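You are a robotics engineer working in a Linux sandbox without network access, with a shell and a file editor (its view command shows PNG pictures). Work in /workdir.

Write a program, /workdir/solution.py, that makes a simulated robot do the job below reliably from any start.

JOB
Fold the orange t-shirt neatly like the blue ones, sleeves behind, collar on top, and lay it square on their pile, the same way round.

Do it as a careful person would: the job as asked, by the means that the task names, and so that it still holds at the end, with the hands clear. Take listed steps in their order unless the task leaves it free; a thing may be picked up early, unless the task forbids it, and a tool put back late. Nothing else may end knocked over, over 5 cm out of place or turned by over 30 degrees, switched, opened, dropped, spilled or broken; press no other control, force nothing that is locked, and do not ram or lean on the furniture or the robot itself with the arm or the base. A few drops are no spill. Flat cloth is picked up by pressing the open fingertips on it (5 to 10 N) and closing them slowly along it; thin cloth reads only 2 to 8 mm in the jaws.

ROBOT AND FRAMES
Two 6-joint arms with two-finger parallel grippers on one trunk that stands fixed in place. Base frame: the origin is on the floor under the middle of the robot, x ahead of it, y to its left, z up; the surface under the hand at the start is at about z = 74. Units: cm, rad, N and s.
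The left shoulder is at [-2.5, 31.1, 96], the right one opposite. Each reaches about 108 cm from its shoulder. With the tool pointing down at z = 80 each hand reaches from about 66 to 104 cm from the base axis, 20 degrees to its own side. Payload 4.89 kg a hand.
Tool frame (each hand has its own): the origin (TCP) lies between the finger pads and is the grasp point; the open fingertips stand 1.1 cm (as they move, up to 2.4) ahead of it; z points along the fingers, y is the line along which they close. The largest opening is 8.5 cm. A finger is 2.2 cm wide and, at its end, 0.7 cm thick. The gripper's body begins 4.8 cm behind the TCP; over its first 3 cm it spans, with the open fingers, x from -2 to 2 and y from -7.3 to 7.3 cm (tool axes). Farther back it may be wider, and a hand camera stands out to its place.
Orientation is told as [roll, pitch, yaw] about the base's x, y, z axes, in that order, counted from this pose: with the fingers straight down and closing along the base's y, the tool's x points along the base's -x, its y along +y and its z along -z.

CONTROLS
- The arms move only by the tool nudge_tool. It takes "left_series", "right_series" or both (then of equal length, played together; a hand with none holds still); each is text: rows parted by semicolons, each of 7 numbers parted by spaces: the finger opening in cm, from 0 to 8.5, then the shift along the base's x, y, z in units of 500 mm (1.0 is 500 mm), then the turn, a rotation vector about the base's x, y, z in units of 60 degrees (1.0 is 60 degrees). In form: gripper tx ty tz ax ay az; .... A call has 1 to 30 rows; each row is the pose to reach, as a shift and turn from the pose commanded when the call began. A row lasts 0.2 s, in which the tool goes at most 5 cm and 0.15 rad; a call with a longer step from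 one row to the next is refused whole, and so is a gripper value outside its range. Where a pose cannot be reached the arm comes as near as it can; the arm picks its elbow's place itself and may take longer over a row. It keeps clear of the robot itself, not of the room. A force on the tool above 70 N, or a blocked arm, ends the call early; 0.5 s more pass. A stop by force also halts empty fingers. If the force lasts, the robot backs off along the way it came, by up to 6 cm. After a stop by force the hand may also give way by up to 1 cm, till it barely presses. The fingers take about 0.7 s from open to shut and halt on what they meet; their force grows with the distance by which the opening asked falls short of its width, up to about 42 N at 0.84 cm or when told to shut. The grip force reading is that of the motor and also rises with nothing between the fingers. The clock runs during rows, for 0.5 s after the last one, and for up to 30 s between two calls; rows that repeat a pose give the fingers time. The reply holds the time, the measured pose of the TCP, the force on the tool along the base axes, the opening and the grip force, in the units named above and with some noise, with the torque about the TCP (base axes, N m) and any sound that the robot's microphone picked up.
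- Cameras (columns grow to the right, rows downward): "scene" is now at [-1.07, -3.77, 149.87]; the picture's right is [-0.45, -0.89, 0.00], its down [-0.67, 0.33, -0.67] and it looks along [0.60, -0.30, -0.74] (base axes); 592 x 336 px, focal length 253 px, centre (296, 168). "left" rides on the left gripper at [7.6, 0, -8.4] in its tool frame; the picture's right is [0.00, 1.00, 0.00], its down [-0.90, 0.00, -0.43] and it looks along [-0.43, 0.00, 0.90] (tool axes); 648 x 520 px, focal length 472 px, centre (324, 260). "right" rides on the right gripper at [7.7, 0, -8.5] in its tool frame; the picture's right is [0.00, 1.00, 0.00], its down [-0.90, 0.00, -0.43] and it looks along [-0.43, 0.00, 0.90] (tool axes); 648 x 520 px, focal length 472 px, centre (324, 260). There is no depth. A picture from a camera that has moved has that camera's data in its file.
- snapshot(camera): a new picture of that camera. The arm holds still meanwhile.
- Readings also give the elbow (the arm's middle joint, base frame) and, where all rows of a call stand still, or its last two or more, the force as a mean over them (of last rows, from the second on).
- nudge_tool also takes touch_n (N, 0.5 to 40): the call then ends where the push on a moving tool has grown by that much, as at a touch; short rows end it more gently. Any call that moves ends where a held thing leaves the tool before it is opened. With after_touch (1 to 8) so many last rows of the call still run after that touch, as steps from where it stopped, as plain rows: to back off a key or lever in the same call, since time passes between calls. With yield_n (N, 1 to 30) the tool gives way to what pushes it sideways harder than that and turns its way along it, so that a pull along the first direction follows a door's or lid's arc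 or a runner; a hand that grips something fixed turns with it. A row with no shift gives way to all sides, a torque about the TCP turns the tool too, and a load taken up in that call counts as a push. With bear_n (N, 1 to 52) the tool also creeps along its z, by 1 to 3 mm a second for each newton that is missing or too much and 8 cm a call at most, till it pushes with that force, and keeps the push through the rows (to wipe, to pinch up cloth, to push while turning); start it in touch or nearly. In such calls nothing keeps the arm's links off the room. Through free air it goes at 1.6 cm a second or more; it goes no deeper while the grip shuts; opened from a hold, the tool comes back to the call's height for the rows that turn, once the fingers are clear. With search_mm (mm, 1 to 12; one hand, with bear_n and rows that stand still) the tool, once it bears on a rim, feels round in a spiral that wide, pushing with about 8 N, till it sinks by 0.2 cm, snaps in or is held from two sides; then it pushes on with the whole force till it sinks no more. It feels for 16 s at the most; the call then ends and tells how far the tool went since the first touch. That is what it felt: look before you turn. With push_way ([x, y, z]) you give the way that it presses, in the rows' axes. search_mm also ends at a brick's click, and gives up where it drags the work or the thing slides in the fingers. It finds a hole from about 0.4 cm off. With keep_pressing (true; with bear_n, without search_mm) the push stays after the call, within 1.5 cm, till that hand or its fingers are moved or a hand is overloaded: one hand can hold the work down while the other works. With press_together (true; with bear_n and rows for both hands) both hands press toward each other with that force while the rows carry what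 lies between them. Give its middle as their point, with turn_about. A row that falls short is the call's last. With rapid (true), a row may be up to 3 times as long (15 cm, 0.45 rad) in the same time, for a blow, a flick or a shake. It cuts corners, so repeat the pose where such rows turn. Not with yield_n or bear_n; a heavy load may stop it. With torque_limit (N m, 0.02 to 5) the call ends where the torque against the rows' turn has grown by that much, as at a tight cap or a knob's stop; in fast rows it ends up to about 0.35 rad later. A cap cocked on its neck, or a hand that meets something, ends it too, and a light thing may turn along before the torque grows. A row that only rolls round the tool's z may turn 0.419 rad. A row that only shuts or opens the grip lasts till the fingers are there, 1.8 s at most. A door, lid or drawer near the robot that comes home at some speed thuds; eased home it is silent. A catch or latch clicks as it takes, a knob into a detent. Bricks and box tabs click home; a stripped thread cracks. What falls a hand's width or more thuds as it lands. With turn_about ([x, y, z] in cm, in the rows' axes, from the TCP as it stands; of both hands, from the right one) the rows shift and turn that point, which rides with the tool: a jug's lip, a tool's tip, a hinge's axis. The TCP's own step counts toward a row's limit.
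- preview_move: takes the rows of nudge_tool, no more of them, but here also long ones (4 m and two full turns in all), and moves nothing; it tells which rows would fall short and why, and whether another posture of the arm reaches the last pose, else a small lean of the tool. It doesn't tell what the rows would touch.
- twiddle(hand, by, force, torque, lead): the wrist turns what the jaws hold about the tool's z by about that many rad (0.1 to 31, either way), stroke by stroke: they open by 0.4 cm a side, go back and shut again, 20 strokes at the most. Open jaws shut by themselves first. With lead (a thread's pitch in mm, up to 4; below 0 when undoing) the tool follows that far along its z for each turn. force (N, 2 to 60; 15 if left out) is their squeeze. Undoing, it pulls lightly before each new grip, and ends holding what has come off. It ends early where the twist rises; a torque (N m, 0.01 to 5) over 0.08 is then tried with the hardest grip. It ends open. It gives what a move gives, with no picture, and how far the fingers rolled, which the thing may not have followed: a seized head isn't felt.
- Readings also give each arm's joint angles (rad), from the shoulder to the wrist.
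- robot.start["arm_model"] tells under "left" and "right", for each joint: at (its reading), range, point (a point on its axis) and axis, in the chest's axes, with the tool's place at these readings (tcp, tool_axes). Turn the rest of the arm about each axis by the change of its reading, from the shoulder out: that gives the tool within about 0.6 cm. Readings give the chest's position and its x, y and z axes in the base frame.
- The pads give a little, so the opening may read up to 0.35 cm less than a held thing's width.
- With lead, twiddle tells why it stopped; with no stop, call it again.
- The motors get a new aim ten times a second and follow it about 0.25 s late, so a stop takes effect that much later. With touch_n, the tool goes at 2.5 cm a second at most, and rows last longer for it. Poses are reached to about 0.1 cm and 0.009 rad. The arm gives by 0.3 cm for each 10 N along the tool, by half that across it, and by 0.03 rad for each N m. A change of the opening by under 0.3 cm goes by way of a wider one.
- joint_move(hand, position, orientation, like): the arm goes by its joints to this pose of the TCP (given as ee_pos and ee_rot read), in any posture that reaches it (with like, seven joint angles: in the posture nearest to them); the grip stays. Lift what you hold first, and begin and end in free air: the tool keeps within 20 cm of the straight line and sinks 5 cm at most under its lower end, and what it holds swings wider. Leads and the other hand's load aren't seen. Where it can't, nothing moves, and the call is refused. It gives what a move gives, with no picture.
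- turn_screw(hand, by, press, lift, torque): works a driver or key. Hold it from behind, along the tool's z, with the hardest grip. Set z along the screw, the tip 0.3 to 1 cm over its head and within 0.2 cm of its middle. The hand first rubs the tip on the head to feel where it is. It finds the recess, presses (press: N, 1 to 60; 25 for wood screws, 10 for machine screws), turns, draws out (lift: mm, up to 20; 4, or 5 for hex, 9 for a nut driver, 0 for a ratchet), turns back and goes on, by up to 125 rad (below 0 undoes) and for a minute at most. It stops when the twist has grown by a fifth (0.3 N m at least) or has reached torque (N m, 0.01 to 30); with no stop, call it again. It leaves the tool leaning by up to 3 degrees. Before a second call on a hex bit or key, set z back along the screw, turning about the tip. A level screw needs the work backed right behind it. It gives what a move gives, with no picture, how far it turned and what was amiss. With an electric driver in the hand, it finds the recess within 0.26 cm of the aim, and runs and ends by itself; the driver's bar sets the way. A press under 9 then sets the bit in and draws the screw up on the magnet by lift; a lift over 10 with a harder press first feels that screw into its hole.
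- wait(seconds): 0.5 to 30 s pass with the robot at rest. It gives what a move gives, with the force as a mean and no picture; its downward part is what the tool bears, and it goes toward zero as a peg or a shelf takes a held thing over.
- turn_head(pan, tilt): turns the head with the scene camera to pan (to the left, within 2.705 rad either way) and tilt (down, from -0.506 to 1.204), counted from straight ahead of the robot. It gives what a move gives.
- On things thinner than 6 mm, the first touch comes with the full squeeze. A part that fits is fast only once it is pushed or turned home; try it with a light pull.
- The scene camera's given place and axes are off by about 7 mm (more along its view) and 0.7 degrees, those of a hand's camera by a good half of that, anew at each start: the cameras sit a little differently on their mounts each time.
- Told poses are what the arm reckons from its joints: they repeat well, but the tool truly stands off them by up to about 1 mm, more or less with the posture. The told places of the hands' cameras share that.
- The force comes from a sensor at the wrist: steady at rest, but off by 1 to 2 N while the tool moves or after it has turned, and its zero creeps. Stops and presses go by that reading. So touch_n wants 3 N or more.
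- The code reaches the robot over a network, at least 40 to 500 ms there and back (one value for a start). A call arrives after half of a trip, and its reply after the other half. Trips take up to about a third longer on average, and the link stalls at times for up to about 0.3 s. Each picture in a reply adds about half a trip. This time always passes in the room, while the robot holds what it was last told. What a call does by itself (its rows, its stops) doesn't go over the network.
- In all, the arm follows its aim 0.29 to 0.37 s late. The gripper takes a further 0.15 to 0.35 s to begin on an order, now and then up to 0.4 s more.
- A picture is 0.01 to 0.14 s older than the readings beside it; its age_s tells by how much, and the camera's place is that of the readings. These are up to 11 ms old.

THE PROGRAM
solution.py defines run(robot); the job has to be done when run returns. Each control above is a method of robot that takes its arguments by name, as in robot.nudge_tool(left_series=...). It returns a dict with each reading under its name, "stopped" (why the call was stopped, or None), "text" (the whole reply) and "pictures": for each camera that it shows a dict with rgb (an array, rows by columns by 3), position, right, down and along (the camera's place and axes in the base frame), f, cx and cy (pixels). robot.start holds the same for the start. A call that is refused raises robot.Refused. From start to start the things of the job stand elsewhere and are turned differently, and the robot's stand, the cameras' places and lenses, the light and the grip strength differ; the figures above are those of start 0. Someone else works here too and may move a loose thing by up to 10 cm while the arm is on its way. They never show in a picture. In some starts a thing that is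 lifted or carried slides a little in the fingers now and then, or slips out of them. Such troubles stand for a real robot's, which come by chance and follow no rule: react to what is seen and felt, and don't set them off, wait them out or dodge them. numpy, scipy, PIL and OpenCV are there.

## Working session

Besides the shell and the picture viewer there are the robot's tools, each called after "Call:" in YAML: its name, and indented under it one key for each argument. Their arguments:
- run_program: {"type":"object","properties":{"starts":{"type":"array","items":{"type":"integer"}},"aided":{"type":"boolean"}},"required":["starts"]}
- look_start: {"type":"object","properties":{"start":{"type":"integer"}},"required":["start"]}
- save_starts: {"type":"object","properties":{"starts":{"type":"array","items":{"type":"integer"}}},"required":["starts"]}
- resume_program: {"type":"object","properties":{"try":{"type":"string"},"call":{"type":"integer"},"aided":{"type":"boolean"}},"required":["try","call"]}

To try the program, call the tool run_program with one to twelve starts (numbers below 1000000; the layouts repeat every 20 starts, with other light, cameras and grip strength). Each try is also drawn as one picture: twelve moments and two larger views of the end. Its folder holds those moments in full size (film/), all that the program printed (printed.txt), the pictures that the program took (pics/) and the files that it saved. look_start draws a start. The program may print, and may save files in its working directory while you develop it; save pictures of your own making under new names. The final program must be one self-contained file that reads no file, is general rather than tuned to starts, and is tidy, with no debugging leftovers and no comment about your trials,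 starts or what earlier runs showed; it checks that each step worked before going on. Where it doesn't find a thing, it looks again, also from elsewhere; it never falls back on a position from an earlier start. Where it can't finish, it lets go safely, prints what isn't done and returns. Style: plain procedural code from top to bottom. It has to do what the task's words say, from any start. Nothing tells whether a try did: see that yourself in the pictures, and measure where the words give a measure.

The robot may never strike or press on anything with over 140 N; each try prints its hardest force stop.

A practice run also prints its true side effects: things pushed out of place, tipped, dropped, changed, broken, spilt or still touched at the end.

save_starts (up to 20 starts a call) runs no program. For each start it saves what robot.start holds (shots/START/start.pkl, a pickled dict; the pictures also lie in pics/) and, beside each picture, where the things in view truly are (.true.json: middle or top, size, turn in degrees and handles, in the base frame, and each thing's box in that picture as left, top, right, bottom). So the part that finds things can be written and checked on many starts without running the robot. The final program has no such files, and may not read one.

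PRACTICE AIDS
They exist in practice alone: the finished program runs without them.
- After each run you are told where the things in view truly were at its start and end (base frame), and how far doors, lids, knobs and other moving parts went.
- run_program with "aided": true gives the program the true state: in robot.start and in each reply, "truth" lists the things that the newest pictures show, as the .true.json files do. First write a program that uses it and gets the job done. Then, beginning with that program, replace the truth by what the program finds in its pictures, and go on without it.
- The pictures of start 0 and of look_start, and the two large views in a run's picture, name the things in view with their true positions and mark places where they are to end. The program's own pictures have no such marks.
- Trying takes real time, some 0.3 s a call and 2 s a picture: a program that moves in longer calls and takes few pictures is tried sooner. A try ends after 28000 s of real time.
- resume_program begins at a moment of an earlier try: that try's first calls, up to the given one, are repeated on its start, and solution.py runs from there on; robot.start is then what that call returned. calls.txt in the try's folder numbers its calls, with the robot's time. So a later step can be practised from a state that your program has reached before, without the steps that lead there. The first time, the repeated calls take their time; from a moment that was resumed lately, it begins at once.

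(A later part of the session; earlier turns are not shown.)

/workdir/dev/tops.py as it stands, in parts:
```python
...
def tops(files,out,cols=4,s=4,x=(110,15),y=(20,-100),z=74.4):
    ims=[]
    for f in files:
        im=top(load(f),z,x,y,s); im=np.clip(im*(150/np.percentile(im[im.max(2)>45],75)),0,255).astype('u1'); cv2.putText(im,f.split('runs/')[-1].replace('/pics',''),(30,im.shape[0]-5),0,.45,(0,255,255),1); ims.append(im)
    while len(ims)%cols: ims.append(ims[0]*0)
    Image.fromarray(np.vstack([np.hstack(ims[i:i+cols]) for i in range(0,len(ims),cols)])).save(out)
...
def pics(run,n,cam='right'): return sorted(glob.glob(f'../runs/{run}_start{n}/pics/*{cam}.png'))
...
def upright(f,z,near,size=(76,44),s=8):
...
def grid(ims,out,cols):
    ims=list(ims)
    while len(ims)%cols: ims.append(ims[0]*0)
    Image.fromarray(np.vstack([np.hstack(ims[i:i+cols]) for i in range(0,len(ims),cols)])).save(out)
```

```bash
cd /workdir; for n in 25 26 29 31 38; do echo == $n; cat runs/013_start$n/log.txt; done; cat dev/dbg.py | cut -c1-250
```

```text
== 25
Traceback (most recent call last):
  File "solution.py", line 613, in run
    trial(layout())
    ~~~~~^^^^^^^^^^
  File "solution.py", line 576, in trial
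    B, roll, top, bias, drop, back, H, height, direct, how = v = {
                                                                 ~
KeyError: 16

[    0   0.0] trouble        L [56.0, 1.7, 107.0] 8.53 [0.0, 0.0, 0.0] R [42.3, -58.1, 99.7] 8.53 [0.0, 0.0, 0.0]
== 26
Traceback (most recent call last):
  File "solution.py", line 613, in run
    trial(layout())
    ~~~~~^^^^^^^^^^
  File "solution.py", line 576, in trial
    B, roll, top, bias, drop, back, H, height, direct, how = v = {
                                                                 ~
KeyError: 3

[    0   0.0] trouble        L [47.1, -6.2, 108.5] 8.51 [0.0, 0.0, 0.0] R [56.3, -55.2, 102.1] 8.51 [0.0, 0.0, 0.0]
== 29
Traceback (most recent call last):
  File "solution.py", line 613, in run
    trial(layout())
    ~~~~~^^^^^^^^^^
  File "solution.py", line 576, in trial
    B, roll, top, bias, drop, back, H, height, direct, how = v = {
                                                                 ~
KeyError: 4

[    0   0.0] trouble        L [47.3, -4.0, 108.0] 8.51 [0.0, 0.0, 0.0] R [36.9, -52.4, 104.4] 8.51 [0.0, 0.0, 0.0]
== 31
Traceback (most recent call last):
  File "solution.py", line 613, in run
    trial(layout())
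    ~~~~~^^^^^^^^^^
  File "solution.py", line 576, in trial
    B, roll, top, bias, drop, back, H, height, direct, how = v = {
                                                                 ~
KeyError: 1

[    0   0.0] trouble        L [47.0, -5.7, 110.2] 8.52 [0.0, 0.0, 0.0] R [47.2, -55.7, 106.7] 8.52 [0.0, 0.0, 0.0]
== 38
Traceback (most recent call last):
  File "solution.py", line 613, in run
    trial(layout())
    ~~~~~^^^^^^^^^^
  File "solution.py", line 576, in trial
    B, roll, top, bias, drop, back, H, height, direct, how = v = {
                                                                 ~
KeyError: 2

[    0   0.0] trouble        L [46.9, -7.7, 105.2] 8.51 [0.0, 0.0, 0.0] R [44.2, -67.3, 105.4] 8.51 [0.0, 0.0, 0.0]
import time
T0 = time.time()
def note(*a):
    with open('log.txt', 'a') as f:
        f.write(' '.join(str(np.round(x, 1).tolist()) if isinstance(x, (np.ndarray, float, np.floating)) else str(x) for x in a) + '\n')
def log(tag, *a):
    r = now['reading']
    note('[%5.0f %5.1f] %-14s' % (time.time() - T0, r['clock'], tag), 'L', tip_of('left'), '%.2f' % r['left_width'], r['left_contact_force'], 'R', tip_of('right'), '%.2f' % r['right_width'], r['right_contact_force'], *a)
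def peek(c='scene'):
    return now['robot'].snapshot(camera=c)['pictures'][c]
def layout():
    v = np.r_[now['robot'].start['right_ee_pos'], now['robot'].start['left_ee_pos']]
    return min(LAYOUTS, key=lambda i: np.linalg.norm(v - LAYOUTS[i]))
def begin(robot):
    now.update(robot=robot, shelf=200, reading=robot.start, base={'left': np.array([6., 42, 96]), 'right': np.array([6., -42, 96])})
    if 'left_ee_pos' not in robot.start: ask('wait', seconds=0.5)
    now['opening'] = {h: (0.0 if now['reading'][h + '_width'] < 2.5 else min(8.5, now['reading'][h + '_width'])) for h in HANDS}
LAYOUTS = {0: [32.93, -50.11, 104.25, 46.94, -6.76, 111.79], 1: [50.55, -56.59, 109.98, 47.02, -6.35, 110.78], 2: [43.17, -66.59, 107.57, 47.07, -5.77, 111.09], 3: [58.47, -49.72, 102.78, 47.23, -4.84, 111.58], 4: [38.52, -49.88, 110.94, 47.27, -4.11
```

```bash
cd /workdir; for n in 20 30 33 34 35 37 39; do echo == $n; cut -c1-170 runs/013_start$n/log.txt | grep -v -E "pinch 1|trail|pinch 2|laid|hanging|semi|towing|reverse" ; done
```

```text
== 20
10 11 40 25 -25 2 35 20 7 1 3
[   11   7.4] survey         L [40.0, 23.9, 106.0] 8.52 [-0.1, -0.8, -0.9] R [50.5, -87.0, 118.0] 8.52 [-0.2, 0.2, -0.2] 30.4 -2.6
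[  495  39.8] diagonal       L [35.3, 3.6, 121.3] 0.60 [0.4, -2.7, 0.1] R [35.4, -66.6, 122.0] 0.76 [-0.2, 2.3, -1.4] 68.7
[  609  52.0] collar         L [40.0, 23.9, 106.0] 8.52 [0.1, 1.7, 1.6] R [37.9, -35.9, 144.7] 8.52 [-1.5, -0.7, 0.2] [55.7, -52.5] -138.7 0.2 1968.9 False
[  672  61.7] shoulders      L [52.6, -41.0, 74.4] 0.40 [0.9, -0.4, 8.2] R [76.5, -61.0, 74.2] 0.48 [-3.0, -3.5, 6.1]
[  901  76.1] hem            L [82.9, -17.6, 98.0] 0.36 [0.2, -0.7, -1.2] R [40.0, -32.6, 116.0] 8.48 [-0.7, -0.8, 0.5] -54.0 -9.0
[ 1081  84.0] hem pinch      L [82.9, -17.6, 98.0] 0.36 [-1.2, -0.5, -1.2] R [40.7, -20.0, 74.5] 0.60 [-0.3, -0.9, 6.6] [37.8, -20.0]
place [81.0, -10.5] 56
[ 1305  90.4] span           L [65.9, -5.2, 126.0] 0.36 [-1.1, -2.1, -0.9] R [32.6, -54.4, 125.7] 0.40 [1.3, 1.6, -0.7] 59.4
[ 1627 105.9] strip          L [40.0, 23.9, 106.0] 8.52 [0.2, -0.1, 0.3] R [38.1, -36.0, 144.6] 8.48 [-1.9, -1.8, -0.1] [61.6, -37.9] 53.6 67.1 25.4
[ 1761 115.3] fold pinch     L [51.4, -34.2, 74.5] 0.68 [0.9, -1.9, 7.2] R [68.4, -46.8, 74.4] 0.40 [-2.4, -3.2, 7.7]
back 35 end 9.5
[ 2115 124.1] tucked         L [45.3, -41.6, 76.1] 0.64 [1.0, -0.1, 1.1] R [62.7, -54.5, 76.3] 0.36 [-2.5, -1.9, 1.5]
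[ 2235 130.3] package        L [55.0, -22.0, 122.1] 8.52 [0.1, -0.6, -2.0] R [62.7, -54.5, 76.3] 0.36 [-2.7, -3.0, 1.6] [64.1, -35.7] 56.7 36.5 26.2
goal [52.1, -89.6] 8.9 35.7 27.5
path [[62.7, -54.6], [62.5, -64.6], [61.2, -74.5], [60.1, -84.5], [58.7, -94.3], [51.7, -101.0], [41.9, -102.7]] [-134.1, -115.9, -98.0, -93.6, -92.2, -89.4, -86.3]
[ 2489 147.3] end            L [56.5, -24.6, 128.0] 8.52 [1.0, -0.3, -2.2] R [52.0, -89.5, 118.0] 8.52 [-1.5, -1.1, -0.2] [50.1, -87.2] 23.1 37.4 25.8
adjust 3 error [1.0, -3.0] -14.2 at [3.0, 13.6] move [4.4, -3.7]
[ 2538 154.2] pushed         L [56.5, -24.6, 128.0] 8.52 [1.8, -0.6, -2.8] R [53.4, -75.7, 78.0] 5.04 [-5.2, -2.0, 2.8]
[ 2570 158.9] end            L [56.5, -24.6, 128.0] 8.52 [1.8, -1.4, -2.1] R [52.1, -89.6, 118.0] 8.52 [-1.4, -0.5, 0.6] [51.2, -87.8] 17.7 36.9 25.0
adjust 3 error [0.4, -2.0] -8.8 at [4.5, 13.2] move [2.4, -2.6]
[ 2598 165.4] pushed         L [56.5, -24.6, 128.0] 8.52 [1.6, -1.3, -2.1] R [54.8, -76.3, 77.9] 5.04 [-4.5, -1.2, 2.7]
[ 2623 170.2] end            L [56.5, -24.6, 128.0] 8.52 [1.5, -0.9, -2.5] R [52.2, -89.6, 118.0] 8.52 [-2.2, -1.1, 1.0] [51.5, -88.5] 15.0 36.8 24.9
== 30
5 11 40 25 -25 4 35 18 8 1 2
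[   12   7.6] survey         L [40.0, 23.9, 106.0] 8.51 [1.7, 1.0, 0.0] R [44.7, -77.9, 118.1] 8.51 [0.5, -0.9, -0.1] 26.0 -4.0
[  506  39.0] diagonal       L [30.9, 2.3, 121.5] 0.72 [0.2, -2.1, -0.6] R [31.0, -68.1, 122.0] 0.65 [-0.2, 2.4, -0.8] 68.9
[  612  50.6] collar         L [40.0, 24.0, 106.0] 8.51 [-0.6, -1.0, -0.2] R [38.0, -36.1, 144.6] 8.51 [-1.1, -0.9, 1.0] [53.5, -52.6] -141.3 0.2 1752.5 False
[  676  59.9] shoulders      L [51.0, -40.9, 74.3] 0.32 [-1.3, -2.2, 7.1] R [73.9, -62.1, 74.3] 0.32 [-2.8, -3.0, 6.9]
[  853  73.8] hem            L [82.9, -19.0, 98.0] 0.29 [0.3, 0.7, -1.1] R [39.9, -34.1, 116.1] 8.51 [-1.4, -0.6, 0.1] -50.8 -5.8
[  958  82.0] hem pinch      L [82.9, -19.0, 98.0] 0.29 [0.0, 0.4, -1.1] R [41.2, -16.8, 74.5] 0.44 [0.3, -1.1, 8.2] [38.2, -16.8]
place [81.0, -11.0] 56
[ 1168  88.7] span           L [66.0, -5.6, 126.0] 0.29 [-1.7, -2.8, -0.5] R [32.4, -55.2, 125.7] 0.44 [1.5, 2.8, -0.7] 59.9
[ 1480 103.5] strip          L [40.0, 24.0, 105.9] 8.47 [0.0, -0.5, 0.4] R [38.0, -36.0, 144.6] 8.51 [-0.9, -1.3, 0.7] [60.0, -41.2] 54.1 67.3 26.5
[ 1605 112.3] fold pinch     L [49.4, -37.3, 74.4] 0.72 [2.0, -0.7, 7.0] R [67.2, -50.1, 74.5] 0.76 [-0.6, -2.3, 5.4]
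back 35 end 11.5
[ 1914 121.0] tucked         L [42.2, -46.2, 76.0] 0.72 [0.5, 0.2, 0.4] R [60.5, -59.6, 76.2] 0.76 [-1.1, -1.4, 1.3]
[ 2121 126.8] package        L [52.3, -26.8, 122.1] 8.51 [1.3, 0.3, 0.1] R [60.5, -59.6, 76.3] 0.76 [-1.0, -1.3, 1.5] [61.4, -41.5] 46.6 37.9 24.7
goal [46.9, -80.8] -10.2 35.5 27.4
path [[60.4, -60.3], [61.8, -70.0], [63.6, -79.8], [58.8, -87.7], [49.0, -89.4], [39.0, -89.4]] [-153.0, -138.9, -119.2, -97.1, -87.2, -91.7]
[ 2360 142.5] end            L [52.0, -26.0, 128.0] 8.51 [1.9, 0.4, 0.6] R [47.0, -80.7, 118.0] 8.51 [-0.4, -1.7, 0.7] [47.1, -79.2] 0.6 37.4 26.2
adjust 2 error [-0.2, -1.6] -10.8 at [9.9, -7.1] move [-1.5, -3.5]
[ 2411 148.8] touch          L [52.0, -26.0, 128.0] 8.51 [1.8, 0.6, 1.1] R [57.1, -86.2, 78.7] 6.04 [0.4, -0.4, 2.2]
[ 2463 151.2] slid           L [52.0, -26.0, 128.0] 8.51 [1.5, 0.8, 1.1] R [55.6, -89.6, 78.5] 6.04 [0.6, 1.0, 1.7]
[ 2495 155.9] end            L [52.0, -26.0, 128.0] 8.51 [2.2, 0.7, 0.7] R [46.9, -80.8, 118.0] 8.51 [1.9, 0.1, -1.9] [47.1, -79.7] -3.5 36.4 26.4
adjust 2 error [-0.1, -1.1] -6.7 at [9.0, -7.2] move [-0.9, -2.1]
[ 2545 162.2] touch          L [52.0, -26.0, 128.0] 8.51 [1.5, 0.3, 1.1] R [55.6, -87.4, 78.7] 6.04 [0.6, 0.4, 2.7]
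[ 2593 164.7] slid           L [52.0, -26.0, 128.0] 8.51 [1.8, 0.6, 1.0] R [54.5, -89.4, 78.5] 6.04 [1.1, 1.9, 1.5]
[ 2621 169.4] end            L [52.0, -26.0, 128.0] 8.51 [1.8, 0.8, 0.7] R [46.9, -80.8, 118.0] 8.51 [2.1, 0.4, -2.2] [47.0, -80.0] -4.4 36.1 26.3
== 33
5 11 40 25 -25 4 35 18 8 1 2
[   11   6.9] survey         L [40.0, 23.9, 105.9] 8.52 [-0.9, -1.0, 1.9] R [57.5, -74.2, 118.1] 8.52 [0.0, 0.2, 0.3] 40.4 2.0
[  458  39.7] diagonal       L [45.4, 10.2, 122.0] 0.20 [0.6, -2.8, -0.9] R [45.5, -64.3, 122.0] 0.56 [-0.3, 1.7, -0.9] 73.0
[  548  51.2] collar         L [40.0, 24.0, 106.0] 8.52 [1.9, 0.7, -3.0] R [37.9, -36.0, 144.6] 8.52 [1.2, -3.0, 0.2] [65.9, -53.3] -135.8 0.2 2055.7 False
[  600  60.1] shoulders      L [62.6, -42.2, 74.6] 0.24 [0.3, -1.9, 8.6] R [87.1, -60.7, 74.2] 0.28 [2.4, -6.0, 5.9]
[  769  73.5] hem            L [89.4, -13.0, 97.9] 0.24 [1.2, -1.2, 2.6] R [46.3, -28.1, 115.9] 8.48 [1.3, -3.0, 0.3] -47.0 -5.2
[  836  80.5] hem pinch      L [89.3, -13.0, 98.0] 0.24 [1.2, -1.3, 2.2] R [46.5, -14.6, 74.4] 0.76 [3.2, -3.7, 7.4] [43.6, -14.6]
place [85.3, -4.5] 62
[  999  87.4] span           L [70.5, 0.5, 126.0] 0.24 [-1.3, -2.6, -0.6] R [40.9, -54.7, 125.7] 0.68 [1.6, 2.9, 0.2] 62.7
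[ 1286 101.2] strip          L [40.0, 23.9, 106.0] 8.48 [-0.7, -0.2, 0.3] R [38.0, -36.0, 144.7] 8.52 [1.3, -3.1, 0.8] [67.9, -34.4] 62.2 66.6 25.2
[ 1453 110.2] fold pinch     L [58.2, -33.1, 74.6] 0.84 [0.5, 1.4, 7.7] R [75.6, -42.3, 74.5] 0.72 [1.8, -4.7, 7.8]
back 35 end 11.5
[ 1789 120.1] tucked         L [52.5, -43.1, 76.1] 0.80 [-0.4, 0.4, 1.2] R [70.4, -52.5, 76.2] 0.72 [2.8, -4.6, 2.5]
[ 1988 125.6] package        L [60.5, -20.6, 122.1] 8.48 [-0.4, -0.7, 2.1] R [70.4, -52.5, 76.2] 0.72 [2.1, -4.5, 2.2] [68.7, -34.8] 52.1 36.4 24.5
goal [60.7, -76.1] -4.2 35.6 27.5
path [[70.4, -52.5], [71.5, -62.4], [73.5, -72.2], [73.5, -81.9], [64.8, -86.2], [54.8, -86.4], [44.8, -86.4]] [-147.1, -130.4, -108.4, -87.2, -84.7, -88.2, -90.9]
[ 2235 140.1] end            L [66.3, -20.0, 128.0] 8.48 [-2.8, -1.2, 1.8] R [60.6, -76.2, 118.0] 8.52 [1.8, -2.5, 1.2] [60.1, -74.7] 5.8 37.7 28.3
adjust 2 error [0.5, -1.5] -9.9 at [12.8, -6.6] move [-0.6, -3.7]
[ 2296 146.6] touch          L [66.3, -20.0, 128.0] 8.48 [-2.1, -1.0, 2.2] R [73.6, -79.9, 78.1] 6.04 [-0.1, 0.3, 1.7]
[ 2332 148.8] slid           L [66.3, -20.0, 128.0] 8.48 [-2.4, -1.7, 1.9] R [73.3, -83.7, 77.8] 6.04 [0.1, 2.0, 2.5]
[ 2353 152.5] end            L [66.3, -20.0, 128.0] 8.48 [-2.2, -1.5, 2.1] R [60.8, -76.1, 118.1] 8.52 [0.1, 0.7, 0.1] [60.0, -75.0] 4.3 36.9 29.3
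adjust 2 error [0.6, -1.2] -8.5 at [12.4, -1.5] move [0.4, -3.0]
[ 2402 158.6] touch          L [66.3, -20.0, 128.0] 8.48 [-2.5, -1.5, 2.1] R [72.5, -75.6, 77.8] 6.04 [-0.3, -0.2, 1.8]
[ 2442 160.9] slid           L [66.3, -20.0, 128.0] 8.48 [-2.9, -1.6, 2.1] R [73.1, -78.5, 77.7] 6.04 [0.0, 2.7, 3.2]
[ 2462 164.4] end            L [66.4, -20.0, 128.0] 8.48 [-2.5, -1.7, 1.9] R [60.8, -76.1, 118.0] 8.52 [0.7, 0.8, 0.4] [60.3, -75.1] 3.2 37.0 29.2
== 34
15 11 40 25 -40 4 35 20 8 0 1
[   10   7.0] survey         L [40.0, 23.9, 106.0] 8.51 [-0.2, 1.0, -0.9] R [53.4, -82.4, 118.0] 8.51 [-0.6, 0.3, 0.1] 36.0 -2.4
[  445  38.6] diagonal       L [40.8, 4.9, 121.3] 0.51 [-0.4, -2.1, -0.4] R [41.1, -67.6, 122.0] 0.48 [-0.1, 1.8, -0.8] 71.0
[  557  51.5] collar         L [40.0, 24.0, 106.1] 8.51 [0.8, -0.4, 1.4] R [38.2, -36.1, 144.6] 8.51 [-1.0, -0.2, -0.4] [62.4, -52.9] -140.3 0.2 1843.4 False
[  634  62.1] shoulders      L [59.8, -41.3, 74.6] 0.29 [-0.2, -3.9, 9.2] R [82.9, -61.9, 74.2] 0.48 [-1.8, -2.1, 7.7]
[  814  76.3] hem            L [85.0, -17.4, 98.0] 0.24 [-0.3, -0.1, -2.0] R [42.0, -32.5, 115.9] 8.51 [-0.7, 0.1, -0.7] -53.0 -10.4
[  922  84.0] hem pinch      L [85.0, -17.4, 98.0] 0.24 [-0.9, 0.0, -1.8] R [42.7, -20.2, 74.4] 0.61 [1.4, -0.4, 7.3] [39.8, -20.2]
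place [80.9, -9.0] 62
[ 1127  91.2] span           L [65.8, -4.4, 126.1] 0.24 [-0.8, -1.9, -0.4] R [36.8, -58.8, 125.6] 0.56 [1.5, 2.8, -0.2] 61.6
[ 1416 106.2] strip          L [39.9, 24.0, 106.0] 8.51 [0.2, -0.1, 0.6] R [37.9, -36.0, 144.6] 8.51 [-0.5, -0.2, -0.9] [61.9, -40.9] 61.0 67.7 26.9
[ 1556 115.5] fold pinch     L [50.9, -38.1, 74.3] 0.51 [1.6, -1.4, 8.5] R [70.7, -49.0, 74.4] 0.77 [0.5, -0.8, 7.5]
back 35 end 9.5
[ 1834 124.1] tucked         L [45.8, -46.1, 76.0] 0.48 [1.1, -0.3, 0.1] R [65.9, -57.4, 76.1] 0.72 [-1.1, 0.4, -0.2]
[ 1913 136.6] package        L [40.1, 24.0, 105.9] 8.48 [-0.2, 0.1, 0.1] R [68.2, -60.7, 93.9] 8.51 [-0.8, 0.4, -0.2] [63.2, -38.7] 64.5 36.5 27.6
goal [55.9, -83.5] 4.4 36.5 28.2
[ 2084 146.7] corner         L [62.0, -24.4, 128.0] 8.48 [0.3, -0.6, -1.3] R [65.7, -55.5, 74.7] 0.67 [1.4, -1.3, 6.7]
path [[65.7, -55.6], [66.5, -65.5], [65.8, -75.5], [65.6, -85.5], [60.4, -93.5], [50.6, -95.4]] [-138.4, -120.0, -98.4, -87.5, -85.5, -80.8]
[ 2297 160.2] end            L [62.0, -24.4, 128.0] 8.48 [-0.2, -1.3, -1.4] R [56.0, -83.5, 118.1] 8.51 [-0.8, -0.2, 0.2] [55.2, -84.0] 7.3 37.1 27.8
adjust 1 error [0.7, 0.4] -2.8 at [10.3, 11.4] move [1.3, -0.1]
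[ 2396 169.1] pinched        L [62.0, -24.4, 128.1] 8.48 [-0.5, -0.8, -1.0] R [63.8, -71.4, 78.4] 0.19 [-2.6, 0.2, 4.9]
[ 2456 176.1] end            L [62.0, -24.5, 128.0] 8.48 [-0.3, -1.6, -1.0] R [55.9, -83.6, 117.9] 8.51 [-0.6, 0.2, 0.0] [55.6, -83.8] 6.7 37.1 27.8
adjust 1 error [0.3, 0.2] -2.3 at [-0.8, 11.4] move [0.7, 0.3]
[ 2537 184.4] pinched        L [62.0, -24.4, 128.1] 8.48 [0.3, -0.7, -0.9] R [53.5, -72.7, 78.7] 0.64 [-3.5, -0.2, 8.2]
[ 2588 192.0] end            L [62.0, -24.5, 128.0] 8.48 [0.0, -1.3, -0.4] R [55.9, -83.5, 117.9] 8.48 [-1.3, 0.3, 0.2] [55.8, -83.6] 6.6 37.0 28.0
== 35
0 11 0 25 -25 4 35 20 8 1 1
[   11   7.2] survey         L [39.9, 24.0, 106.0] 8.50 [0.6, 0.7, 0.1] R [56.2, -88.5, 118.0] 8.50 [0.2, 0.5, 0.1] 35.6 -8.8
[  482  42.2] diagonal       L [40.5, -1.3, 121.6] 0.70 [-0.5, -1.9, -0.5] R [40.7, -74.3, 122.0] 0.70 [-0.6, 3.0, -0.4] 71.4
[  583  54.6] collar         L [39.9, 23.9, 106.0] 8.50 [-0.7, -0.3, -0.1] R [38.0, -36.0, 144.6] 8.50 [-0.9, -0.6, -0.3] [62.1, -61.9] -138.1 0.2 1972.2 False
[  641  65.1] shoulders      L [59.5, -51.2, 75.1] 0.31 [-0.8, -3.1, 10.5] R [82.9, -70.2, 74.3] 0.23 [0.0, -3.4, 5.8]
[  826  79.5] hem            L [84.5, -23.8, 98.0] 0.31 [-0.9, -0.4, -0.2] R [41.6, -38.9, 116.0] 8.50 [0.3, -0.9, 0.4] -55.6 -16.2
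[  909  87.3] hem pinch      L [84.6, -23.8, 98.0] 0.31 [-1.6, 0.5, -1.6] R [42.5, -24.3, 74.8] 0.66 [1.2, -0.1, 7.9] [39.6, -24.4]
place [76.8, -14.5] 66
[ 1096  94.6] span           L [61.1, -11.6, 126.0] 0.23 [-0.3, -1.5, -0.9] R [36.6, -66.6, 125.7] 0.35 [0.7, 0.3, -1.3] 60.2
[ 1424 110.9] strip          L [40.0, 24.0, 105.9] 8.46 [-0.4, -0.8, -0.2] R [38.0, -36.0, 144.6] 8.46 [-0.2, -1.6, 0.1] [62.0, -48.1] 65.1 68.3 24.1
[ 1568 120.4] fold pinch     L [53.2, -46.8, 75.1] 0.70 [1.9, -1.2, 10.5] R [70.1, -54.6, 74.5] 0.74 [2.4, -1.4, 8.0]
back 35 end 9.5
[ 1928 129.6] tucked         L [48.2, -54.9, 76.2] 0.66 [1.6, 0.5, 4.6] R [66.1, -63.3, 76.1] 0.66 [1.2, -2.3, 1.7]
[ 2156 135.7] package        L [55.5, -31.5, 122.0] 8.46 [0.5, -0.2, 0.4] R [66.1, -63.3, 76.2] 0.66 [1.3, -2.1, 0.8] [64.2, -51.5] 30.1 38.9 14.7
goal [57.7, -90.5] -4.9 35.9 27.7
path [[66.0, -63.5], [65.6, -73.1], [68.7, -82.6], [70.3, -92.5], [64.6, -99.7], [54.6, -100.6], [44.6, -100.6]] [-147.7, -131.3, -109.6, -90.6, -91.8, -100.9, -112.9]
[ 2435 153.8] end            L [61.6, -30.8, 128.0] 8.46 [2.0, 0.2, 0.8] R [57.8, -90.5, 118.0] 8.50 [0.8, -1.7, 0.0] [58.8, -90.0] 1.5 35.2 25.6
adjust 1 error [-1.1, -0.5] -6.3 at [-2.8, -10.3] move [-2.3, -0.2]
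[ 2525 162.6] pinched        L [61.6, -30.8, 128.0] 8.46 [1.3, 0.8, 0.6] R [56.4, -100.5, 78.8] 0.23 [1.9, -5.6, 6.1]
[ 2589 170.3] end            L [61.6, -30.8, 128.0] 8.46 [1.4, -0.7, 0.3] R [57.7, -90.6, 118.1] 8.50 [0.4, -0.7, 0.3] [58.5, -90.4] -1.2 35.1 25.9
adjust 1 error [-0.7, -0.1] -3.7 at [-14.2, -10.5] move [-1.4, 0.8]
[ 2657 179.1] pinched        L [61.6, -30.8, 128.0] 8.46 [1.6, -0.2, 0.1] R [44.0, -100.7, 78.9] 0.51 [1.5, -5.0, 6.8]
[ 2699 186.8] end            L [61.6, -30.8, 128.0] 8.46 [1.3, -0.6, 1.4] R [57.8, -90.5, 117.9] 8.50 [0.7, -2.0, -0.2] [58.4, -90.4] -2.0 35.1 25.9
== 37
5 11 40 25 -25 4 35 18 8 1 2
[    9   6.3] survey         L [40.0, 24.0, 106.0] 8.51 [0.6, -0.8, -0.7] R [45.3, -76.2, 118.1] 8.51 [0.8, 0.4, -0.2] 25.4 2.4
[  493  35.9] diagonal       L [30.2, 8.6, 121.3] 0.56 [0.1, -3.0, -0.7] R [30.5, -61.9, 122.0] 0.67 [0.8, 2.9, -1.3] 69.0
[  615  49.0] collar         L [40.0, 24.0, 105.9] 8.51 [-0.4, 1.1, 0.9] R [38.0, -36.0, 144.5] 8.51 [0.4, 0.6, -0.6] [52.1, -48.0] -138.1 0.2 1887.6 False
[  676  58.0] shoulders      L [48.8, -36.4, 74.2] 0.40 [0.7, -0.8, 7.1] R [73.0, -56.2, 74.2] 0.35 [-1.1, 1.1, 5.3]
[  855  71.7] hem            L [83.0, -12.6, 98.0] 0.35 [-0.6, -0.5, -1.2] R [40.0, -27.7, 116.0] 8.51 [0.6, 0.7, 0.0] -49.0 -7.2
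[  933  79.0] hem pinch      L [83.0, -12.6, 98.0] 0.35 [-0.2, -1.0, -0.9] R [39.1, -16.5, 74.4] 0.72 [1.4, 1.7, 6.1] [36.2, -16.6]
place [84.1, -4.0] 52
[ 1121  85.8] span           L [69.9, 3.0, 125.9] 0.45 [-1.0, -2.3, -1.0] R [32.1, -45.2, 125.7] 0.67 [1.0, 2.5, -0.8] 61.2
[ 1449 100.0] strip          L [40.0, 24.0, 106.0] 8.51 [-0.3, 0.0, -0.1] R [38.0, -36.0, 144.7] 8.51 [-1.0, 2.0, 0.4] [62.9, -30.8] 48.7 67.6 26.9
[ 1593 109.3] fold pinch     L [52.8, -25.8, 74.4] 0.64 [0.2, -2.2, 6.3] R [69.5, -40.4, 74.3] 0.67 [-1.9, 1.8, 8.9]
back 35 end 11.5
[ 1904 117.7] tucked         L [44.8, -34.0, 76.1] 0.64 [0.4, -0.5, -0.4] R [61.9, -49.1, 76.2] 0.64 [-2.1, 2.1, 0.9]
[ 2125 123.2] package        L [55.3, -16.4, 122.1] 8.51 [0.0, -1.0, -1.0] R [61.9, -49.1, 76.2] 0.64 [-2.3, 2.9, 0.5] [64.4, -30.9] 46.9 35.8 28.2
goal [48.0, -79.2] -9.3 35.6 27.6
path [[61.9, -49.2], [61.8, -59.2], [62.9, -69.1], [63.6, -79.1], [58.0, -86.5], [48.2, -88.1], [38.2, -88.1]] [-152.1, -137.5, -117.6, -96.1, -89.0, -91.0, -95.1]
[ 2365 138.6] end            L [51.4, -19.6, 128.0] 8.51 [-0.3, -1.4, -0.8] R [48.0, -79.3, 118.0] 8.51 [-0.5, 1.5, 0.2] [47.4, -77.7] -3.7 37.0 27.7
adjust 2 error [0.6, -1.5] -5.6 at [9.0, -7.8] move [-0.1, -2.4]
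[ 2421 145.2] touch          L [51.4, -19.6, 128.0] 8.51 [0.5, -1.5, -1.2] R [55.9, -86.1, 78.2] 6.00 [0.0, 0.5, 2.8]
[ 2470 147.8] slid           L [51.4, -19.6, 128.0] 8.51 [0.2, -2.2, -1.7] R [55.5, -88.4, 78.1] 6.00 [0.9, 1.5, 2.8]
[ 2496 152.6] end            L [51.5, -19.6, 128.0] 8.51 [0.3, -1.9, -0.8] R [48.0, -79.2, 118.0] 8.51 [1.9, -2.2, -0.7] [47.4, -78.0] -5.4 36.3 28.0
adjust 2 error [0.7, -1.2] -3.9 at [10.3, -8.0] move [0.2, -1.9]
[ 2532 159.4] touch          L [51.5, -19.6, 128.0] 8.51 [0.2, -1.9, -1.8] R [56.9, -86.9, 78.3] 6.00 [1.3, 0.0, 1.8]
[ 2574 161.8] slid           L [51.4, -19.6, 128.0] 8.51 [0.5, -2.0, -1.7] R [56.9, -88.8, 78.1] 6.05 [0.6, 2.4, 2.0]
[ 2597 166.7] end            L [51.5, -19.6, 127.9] 8.51 [0.2, -2.3, -1.4] R [48.0, -79.3, 117.9] 8.51 [2.2, -2.4, -1.6] [47.5, -78.3] -6.3 36.4 28.0
== 39
5 11 40 25 -25 4 35 18 8 1 2
[   11   7.6] survey         L [40.0, 24.0, 106.0] 8.51 [-0.6, 0.2, 0.4] R [60.1, -79.7, 118.1] 8.51 [0.5, 0.1, 0.0] 40.4 -3.4
[  551  41.9] diagonal       L [45.3, 4.6, 121.7] 0.48 [-0.2, -2.4, -0.9] R [45.3, -69.3, 122.0] 0.58 [-0.2, 1.8, -1.2] 72.5
[  674  55.5] collar         L [40.0, 24.0, 106.1] 8.51 [0.3, 0.2, -0.5] R [37.9, -36.0, 144.6] 8.48 [0.1, 0.0, 0.8] [68.1, -56.3] -139.4 0.2 1805.6 False
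[  746  66.2] shoulders      L [65.7, -45.3, 74.9] 0.35 [0.7, -2.0, 9.7] R [88.7, -65.0, 74.1] 0.32 [1.5, -1.2, 6.6]
[  975  83.7] hem            L [89.4, -18.5, 98.1] 0.35 [-0.1, -0.6, -0.7] R [46.4, -33.3, 116.0] 8.51 [0.6, 0.1, 0.8] -51.6 -6.6
[ 1165  92.0] hem pinch      L [89.4, -18.5, 98.1] 0.35 [-0.2, -0.5, -0.4] R [47.1, -17.6, 74.5] 0.70 [1.4, -0.1, 5.6] [44.2, -17.6]
place [81.6, -9.0] 66
[ 1364  99.4] span           L [65.9, -6.2, 126.0] 0.48 [-1.5, -3.0, -0.6] R [41.4, -60.9, 125.7] 0.64 [1.0, 2.6, -0.4] 60.0
[ 1673 117.1] strip          L [40.0, 24.0, 106.0] 8.51 [-0.9, -0.4, 0.1] R [38.0, -36.0, 144.6] 8.51 [0.5, -0.7, 0.8] [66.6, -40.6] 64.6 67.9 25.6
[ 1855 127.6] fold pinch     L [56.2, -38.7, 74.6] 0.67 [0.8, -0.3, 8.6] R [74.9, -47.6, 74.4] 0.26 [2.1, -1.2, 6.3]
back 35 end 11.5
[ 2192 137.0] tucked         L [50.7, -48.8, 76.0] 0.67 [0.0, 0.4, 1.0] R [70.1, -58.0, 76.2] 0.26 [1.1, -0.7, 1.5]
[ 2293 143.4] package        L [58.9, -26.0, 122.0] 8.48 [-0.1, -0.4, 0.4] R [70.1, -58.0, 76.3] 0.26 [1.1, -0.7, 1.6] [68.1, -40.4] 49.3 38.4 20.6
goal [62.8, -80.8] 4.6 35.9 27.8
path [[70.1, -58.5], [70.8, -68.4], [72.2, -78.3], [71.2, -88.0], [62.5, -92.3], [52.6, -93.1]] [-138.4, -120.1, -98.1, -87.1, -89.1, -93.5]
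[ 2555 161.8] end            L [66.4, -25.3, 128.0] 8.48 [0.4, -0.3, 1.5] R [62.8, -80.7, 118.0] 8.51 [1.1, -0.8, 1.4] [63.4, -80.6] 8.2 35.4 25.7
adjust 2 error [-0.6, -0.2] -3.7 at [8.1, -6.9] move [-1.0, -0.7]
[ 2606 169.0] touch          L [66.4, -25.4, 128.0] 8.48 [0.7, -0.8, 1.5] R [72.3, -86.2, 78.3] 6.05 [-0.4, 0.4, 2.2]
[ 2641 171.7] slid           L [66.4, -25.4, 128.0] 8.48 [0.4, -0.7, 1.8] R [71.5, -87.1, 78.2] 6.08 [1.0, 2.0, 2.0]
[ 2666 176.7] end            L [66.4, -25.4, 128.0] 8.48 [0.2, -1.1, 1.7] R [62.8, -80.9, 118.0] 8.51 [-0.2, 0.7, -2.1] [63.4, -80.8] 7.1 34.7 26.0
adjust 2 error [-0.6, -0.0] -2.5 at [-11.3, -6.8] move [-0.9, 0.5]
[ 2700 183.4] touch          L [66.4, -25.4, 128.0] 8.48 [-0.3, -1.2, 2.0] R [53.1, -88.8, 78.4] 6.05 [0.3, 0.6, 1.5]
[ 2737 186.1] slid           L [66.4, -25.4, 128.0] 8.48 [0.4, -0.4, 1.7] R [52.2, -88.5, 78.3] 6.05 [2.7, -0.7, 2.5]
[ 2763 190.7] end            L [66.4, -25.3, 128.0] 8.48 [0.8, -0.7, 1.6] R [62.9, -80.9, 118.1] 8.51 [0.9, 0.0, -0.6] [63.4, -80.8] 6.9 34.7 25.9
```

```bash
cd /workdir; cat dev/tops.py; cat dev/mock.py; cat dev/m1.py; ls runs/013_start20/pics | grep png | tr '\n' ' '; ls runs/013_start34/pics | grep png | tr '\n' ' '
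```

```text
import sys,glob
from vis import *
def tops(files,out,cols=4,s=4,x=(110,15),y=(20,-100),z=74.4):
    ims=[]
    for f in files:
        im=top(load(f),z,x,y,s); im=np.clip(im*(150/np.percentile(im[im.max(2)>45],75)),0,255).astype('u1'); cv2.putText(im,f.split('runs/')[-1].replace('/pics',''),(30,im.shape[0]-5),0,.45,(0,255,255),1); ims.append(im)
    while len(ims)%cols: ims.append(ims[0]*0)
    Image.fromarray(np.vstack([np.hstack(ims[i:i+cols]) for i in range(0,len(ims),cols)])).save(out)
def crops(items,out,cols=4,s=7,size=(60,60)):
    """items: (file,z); centred on the orange patch"""
    ims=[]
    for f,z in items:
        p=load(f); v=top(p,z,(120,10),(30,-125),2).astype(float); m=(v[...,0]>1.6*v[...,1]+5)&(v[...,0]>2.2*v[...,2])
        r,c=np.nonzero(m); cx,cy=(120-np.median(r)/2,30-np.median(c)/2) if len(r) else (60,-80)
        cx,cy=int(cx),int(cy)
        im=top(p,z,(cx+size[0]//2,cx-size[0]//2),(cy+size[1]//2,cy-size[1]//2),s); im=np.clip(im*(170/np.percentile(im[im.max(2)>45],80)),0,255).astype('u1'); cv2.putText(im,f.split('runs/')[-1].replace('/pics',''),(30,im.shape[0]-5),0,.45,(0,255,255),1); ims.append(im)
    while len(ims)%cols: ims.append(ims[0]*0)
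    Image.fromarray(np.vstack([np.hstack(ims[i:i+cols]) for i in range(0,len(ims),cols)])).save(out)
def pics(run,n,cam='right'): return sorted(glob.glob(f'../runs/{run}_start{n}/pics/*{cam}.png'))
G={}; exec(open('p0_head.py').read()+open('p1_motion.py').read()+open('p2_vision.py').read(),G)
def upright(f,z,near,size=(76,44),s=8):
    p=load(f); view=G['plan_view'](p,z); b=G['outline'](view,'orange'); box=G['fit_box'](b,near)
    a,c=np.meshgrid(np.arange(size[0]/2,-size[0]/2,-1/s),np.arange(size[1]/2,-size[1]/2,-1/s),indexing='ij')
    xy=box[0]+np.stack([a,c],-1)@G['axes'](box[1]); P=np.dstack([xy,np.full(a.shape,74+z)])-p['position']
    d=P@p['along']; im=cv2.remap(p['rgb'],np.float32(P@p['right']/d*p['f']+p['cx']-.5),np.float32(P@p['down']/d*p['f']+p['cy']-.5),cv2.INTER_CUBIC)
    im=np.clip(im*(200/np.percentile(im[...,0],80)),0,255).astype('u1'); h,w=im.shape[:2]
    for k in (-14,0,14): 
        for r in range(0,h,8): cv2.circle(im,(int(w/2+k*s),r),0,(0,255,255),1)
    for k in (-18,18):
        for r in range(0,w,8): cv2.circle(im,(r,int(h/2+k*s)),0,(0,255,255),1)
    cv2.putText(im,f.split('runs/')[-1].split('/')[0]+' %.1f x %.1f  %.0f'%(box[2],box[3],box[1]),(3,12),0,.45,(255,255,0),1); return im
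def grid(ims,out,cols):
    ims=list(ims)
    while len(ims)%cols: ims.append(ims[0]*0)
    Image.fromarray(np.vstack([np.hstack(ims[i:i+cols]) for i in range(0,len(ims),cols)])).save(out)
"""Kinematic stand-in: checks row limits and reach, replays given pictures."""
import pickle, numpy as np, sys
from scipy.spatial.transform import Rotation as R
from vis import load
class Robot:
    class Refused(Exception): pass
    def __init__(s, n, pics, G):
        s.start = pickle.load(open('../shots/%d/start.pkl' % n, 'rb')); s.r = dict(s.start); s.pics = pics; s.G = G
    def nudge_tool(s, **k):
        r = dict(s.r)
        for h in ('left', 'right'):
            if h + '_series' not in k: continue
            rows = np.array([[float(x) for x in t.split()] for t in k[h + '_series'].split(';')]); assert len(rows) <= 30
            if 'touch_n' in k: rows = rows[:max(1, len(rows) // 2)]
            p0, r0 = np.array(r[h + '_ee_pos']), R.from_euler('xyz', r[h + '_ee_rot']); p, q = p0, r0; worst = 0
            for w in rows:
                p1, q1 = p0 + w[1:4] * 50, R.from_rotvec(w[4:] * np.pi / 3) * r0
                m = 3 if k.get('rapid') else 1
                assert np.linalg.norm(p1 - p) <= 5 * m and (q1 * q.inv()).magnitude() <= .15 * m and 0 <= w[0] <= 8.5, (p1 - p, w)
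                p, q = p1, q1; a = q.apply([0, 0, -1]); e = s.G['extension'](h, p + 2.4 * a, a)
                if e > worst: worst, at = e, p
            if worst > 81.5: print('   REACH', h, round(worst, 1), at.round())
            r[h + '_ee_pos'], r[h + '_ee_rot'], r[h + '_width'] = list(p), list(q.as_euler('xyz')), max(w[0], .5)
        r['clock'] += .2 * len(rows) + .8; s.r = r; return r
    def wait(s, seconds): s.r['clock'] += seconds; return s.r
    def turn_head(s, **k): return s.r
    def snapshot(s, camera):
        if camera == 'scene': return {'pictures': {'scene': None}}
        f = s.pics.pop(0); return {'pictures': {camera: load(f) if isinstance(f, str) else synth(f)}}
def synth(poly):
    import cv2
    im = np.full((900, 900, 3), 128, 'u1'); p = dict(position=np.array([60, -45, 574.]), right=np.array([0, -1., 0]), down=np.array([-1., 0, 0]), along=np.array([0, 0, -1.]), f=2500, cx=450, cy=450)
    cv2.fillPoly(im, [np.int32(np.c_[450 - (poly[:, 1] + 45) * 5, 450 - (poly[:, 0] - 60) * 5])], (200, 80, 30)); p['rgb'] = im; return p
def shirt(G, c, ang, half=99, low=0):
    H = G['HALF_SHIRT']; P = G['polyline'](np.r_[H, H[::-1] * [1, -1]]); P[:, 1] = P[:, 1].clip(-half, half); P[:, 0] = P[:, 0].clip(low, 99) - 65
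    return P @ G['axes'](ang) + c
from mock import *
import os,glob
for n in (0,9,19,5,6):
    G={}; exec(open('../solution.py').read(),G); G['note']=lambda *a: print(*[np.round(x,1).tolist() if isinstance(x,(np.ndarray,float)) else x for x in a if not isinstance(x,list)])
    G['peek']=lambda *a:None
    r=sorted(glob.glob('../runs/010_start%d/pics/*right.png'%n))
    pics=[r[1],r[2],'../runs/005_start1/pics/008_left.png',shirt(G,(58,-48),-140),shirt(G,(105,-30),2)]
    sp=G['strip_place']
    def place(room):
        c,a=sp(room); g=G['fit_box'](room['pile']); pics.extend([shirt(G,c,a,14),shirt(G,c-10*G['way'](a),a,14,29)]+[shirt(G,g[0]+[19,k],g[1]-4*k,14,29) for k in (1,-2,0)]); return c,a
    G['strip_place']=place
    G['run'](Robot(n,pics,G))
000_left.png 000_right.png 000_scene.png 002_right.png 005_right.png 012_left.png 024_right.png 033_right.png 041_right.png 047_right.png 057_left.png 059_left.png 061_left.png 064_left.png 066_left.png 070_right.png 076_right.png 082_right.png 000_left.png 000_right.png 000_scene.png 002_right.png 005_right.png 012_left.png 024_right.png 033_right.png 041_right.png 047_right.png 058_right.png 062_left.png 067_left.png 069_left.png 071_left.png 075_right.png 082_right.png 090_right.png 
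```

```bash
cd /workdir/dev; cat > v1.py <<'E'
from tops import *
S=[20,30,33,34,35,37,39]
grid([upright(pics('013',n)[6],1.0,60,s=6) for n in S],'/tmp/a.png',7)
grid([upright(pics('013',n)[k],5.3,0,size=(52,44),s=6) for k in (-3,-1) for n in S],'/tmp/b.png',7)
E
python3 v1.py
```

```text
(no output)
```

View /tmp/a.png

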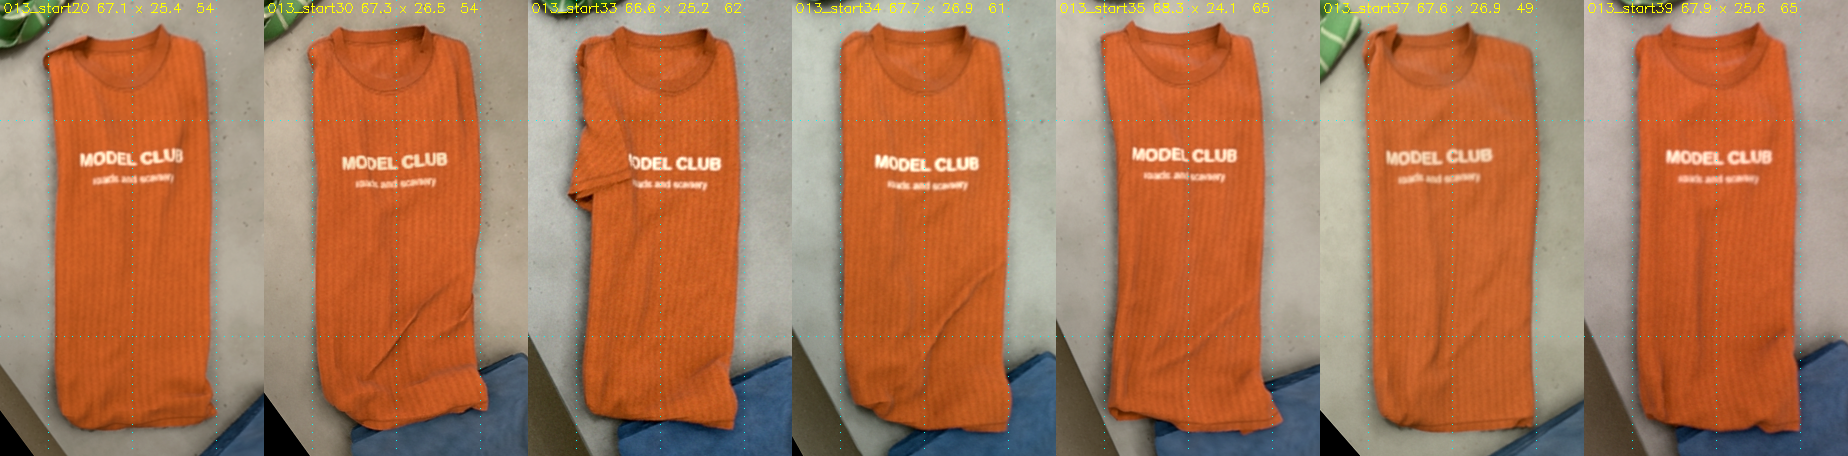

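View /tmp/b.png

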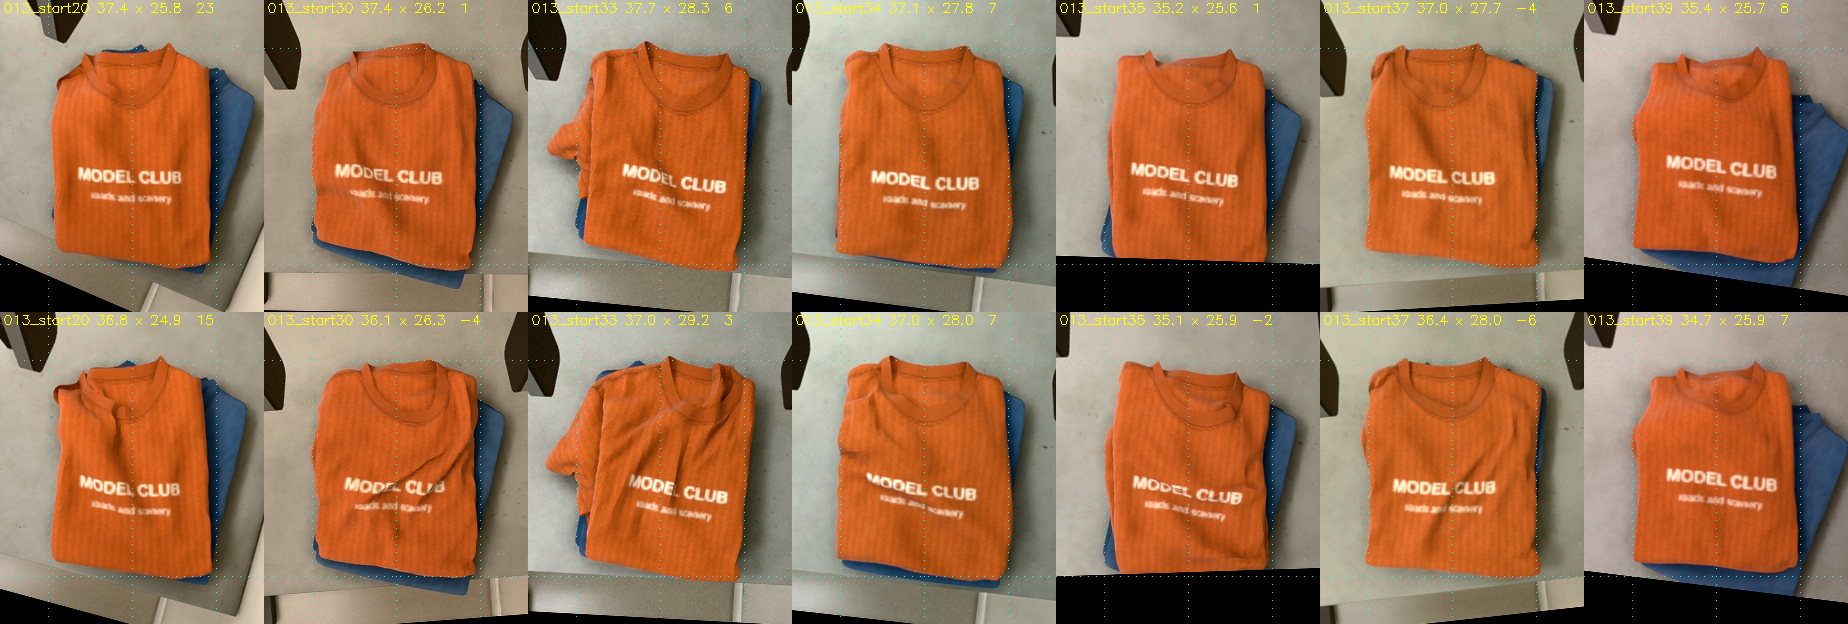

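```bash
cd /workdir/dev; cat > v1.py <<'E'
from tops import *
S=[20,30,37,39]
tops([f for n in S for f in pics('013',n,'left')[-4:]],'/tmp/a.png',cols=4,s=4,x=(95,20),y=(-10,-120),z=78)
E
python3 v1.py
```

```text
(no output)
```

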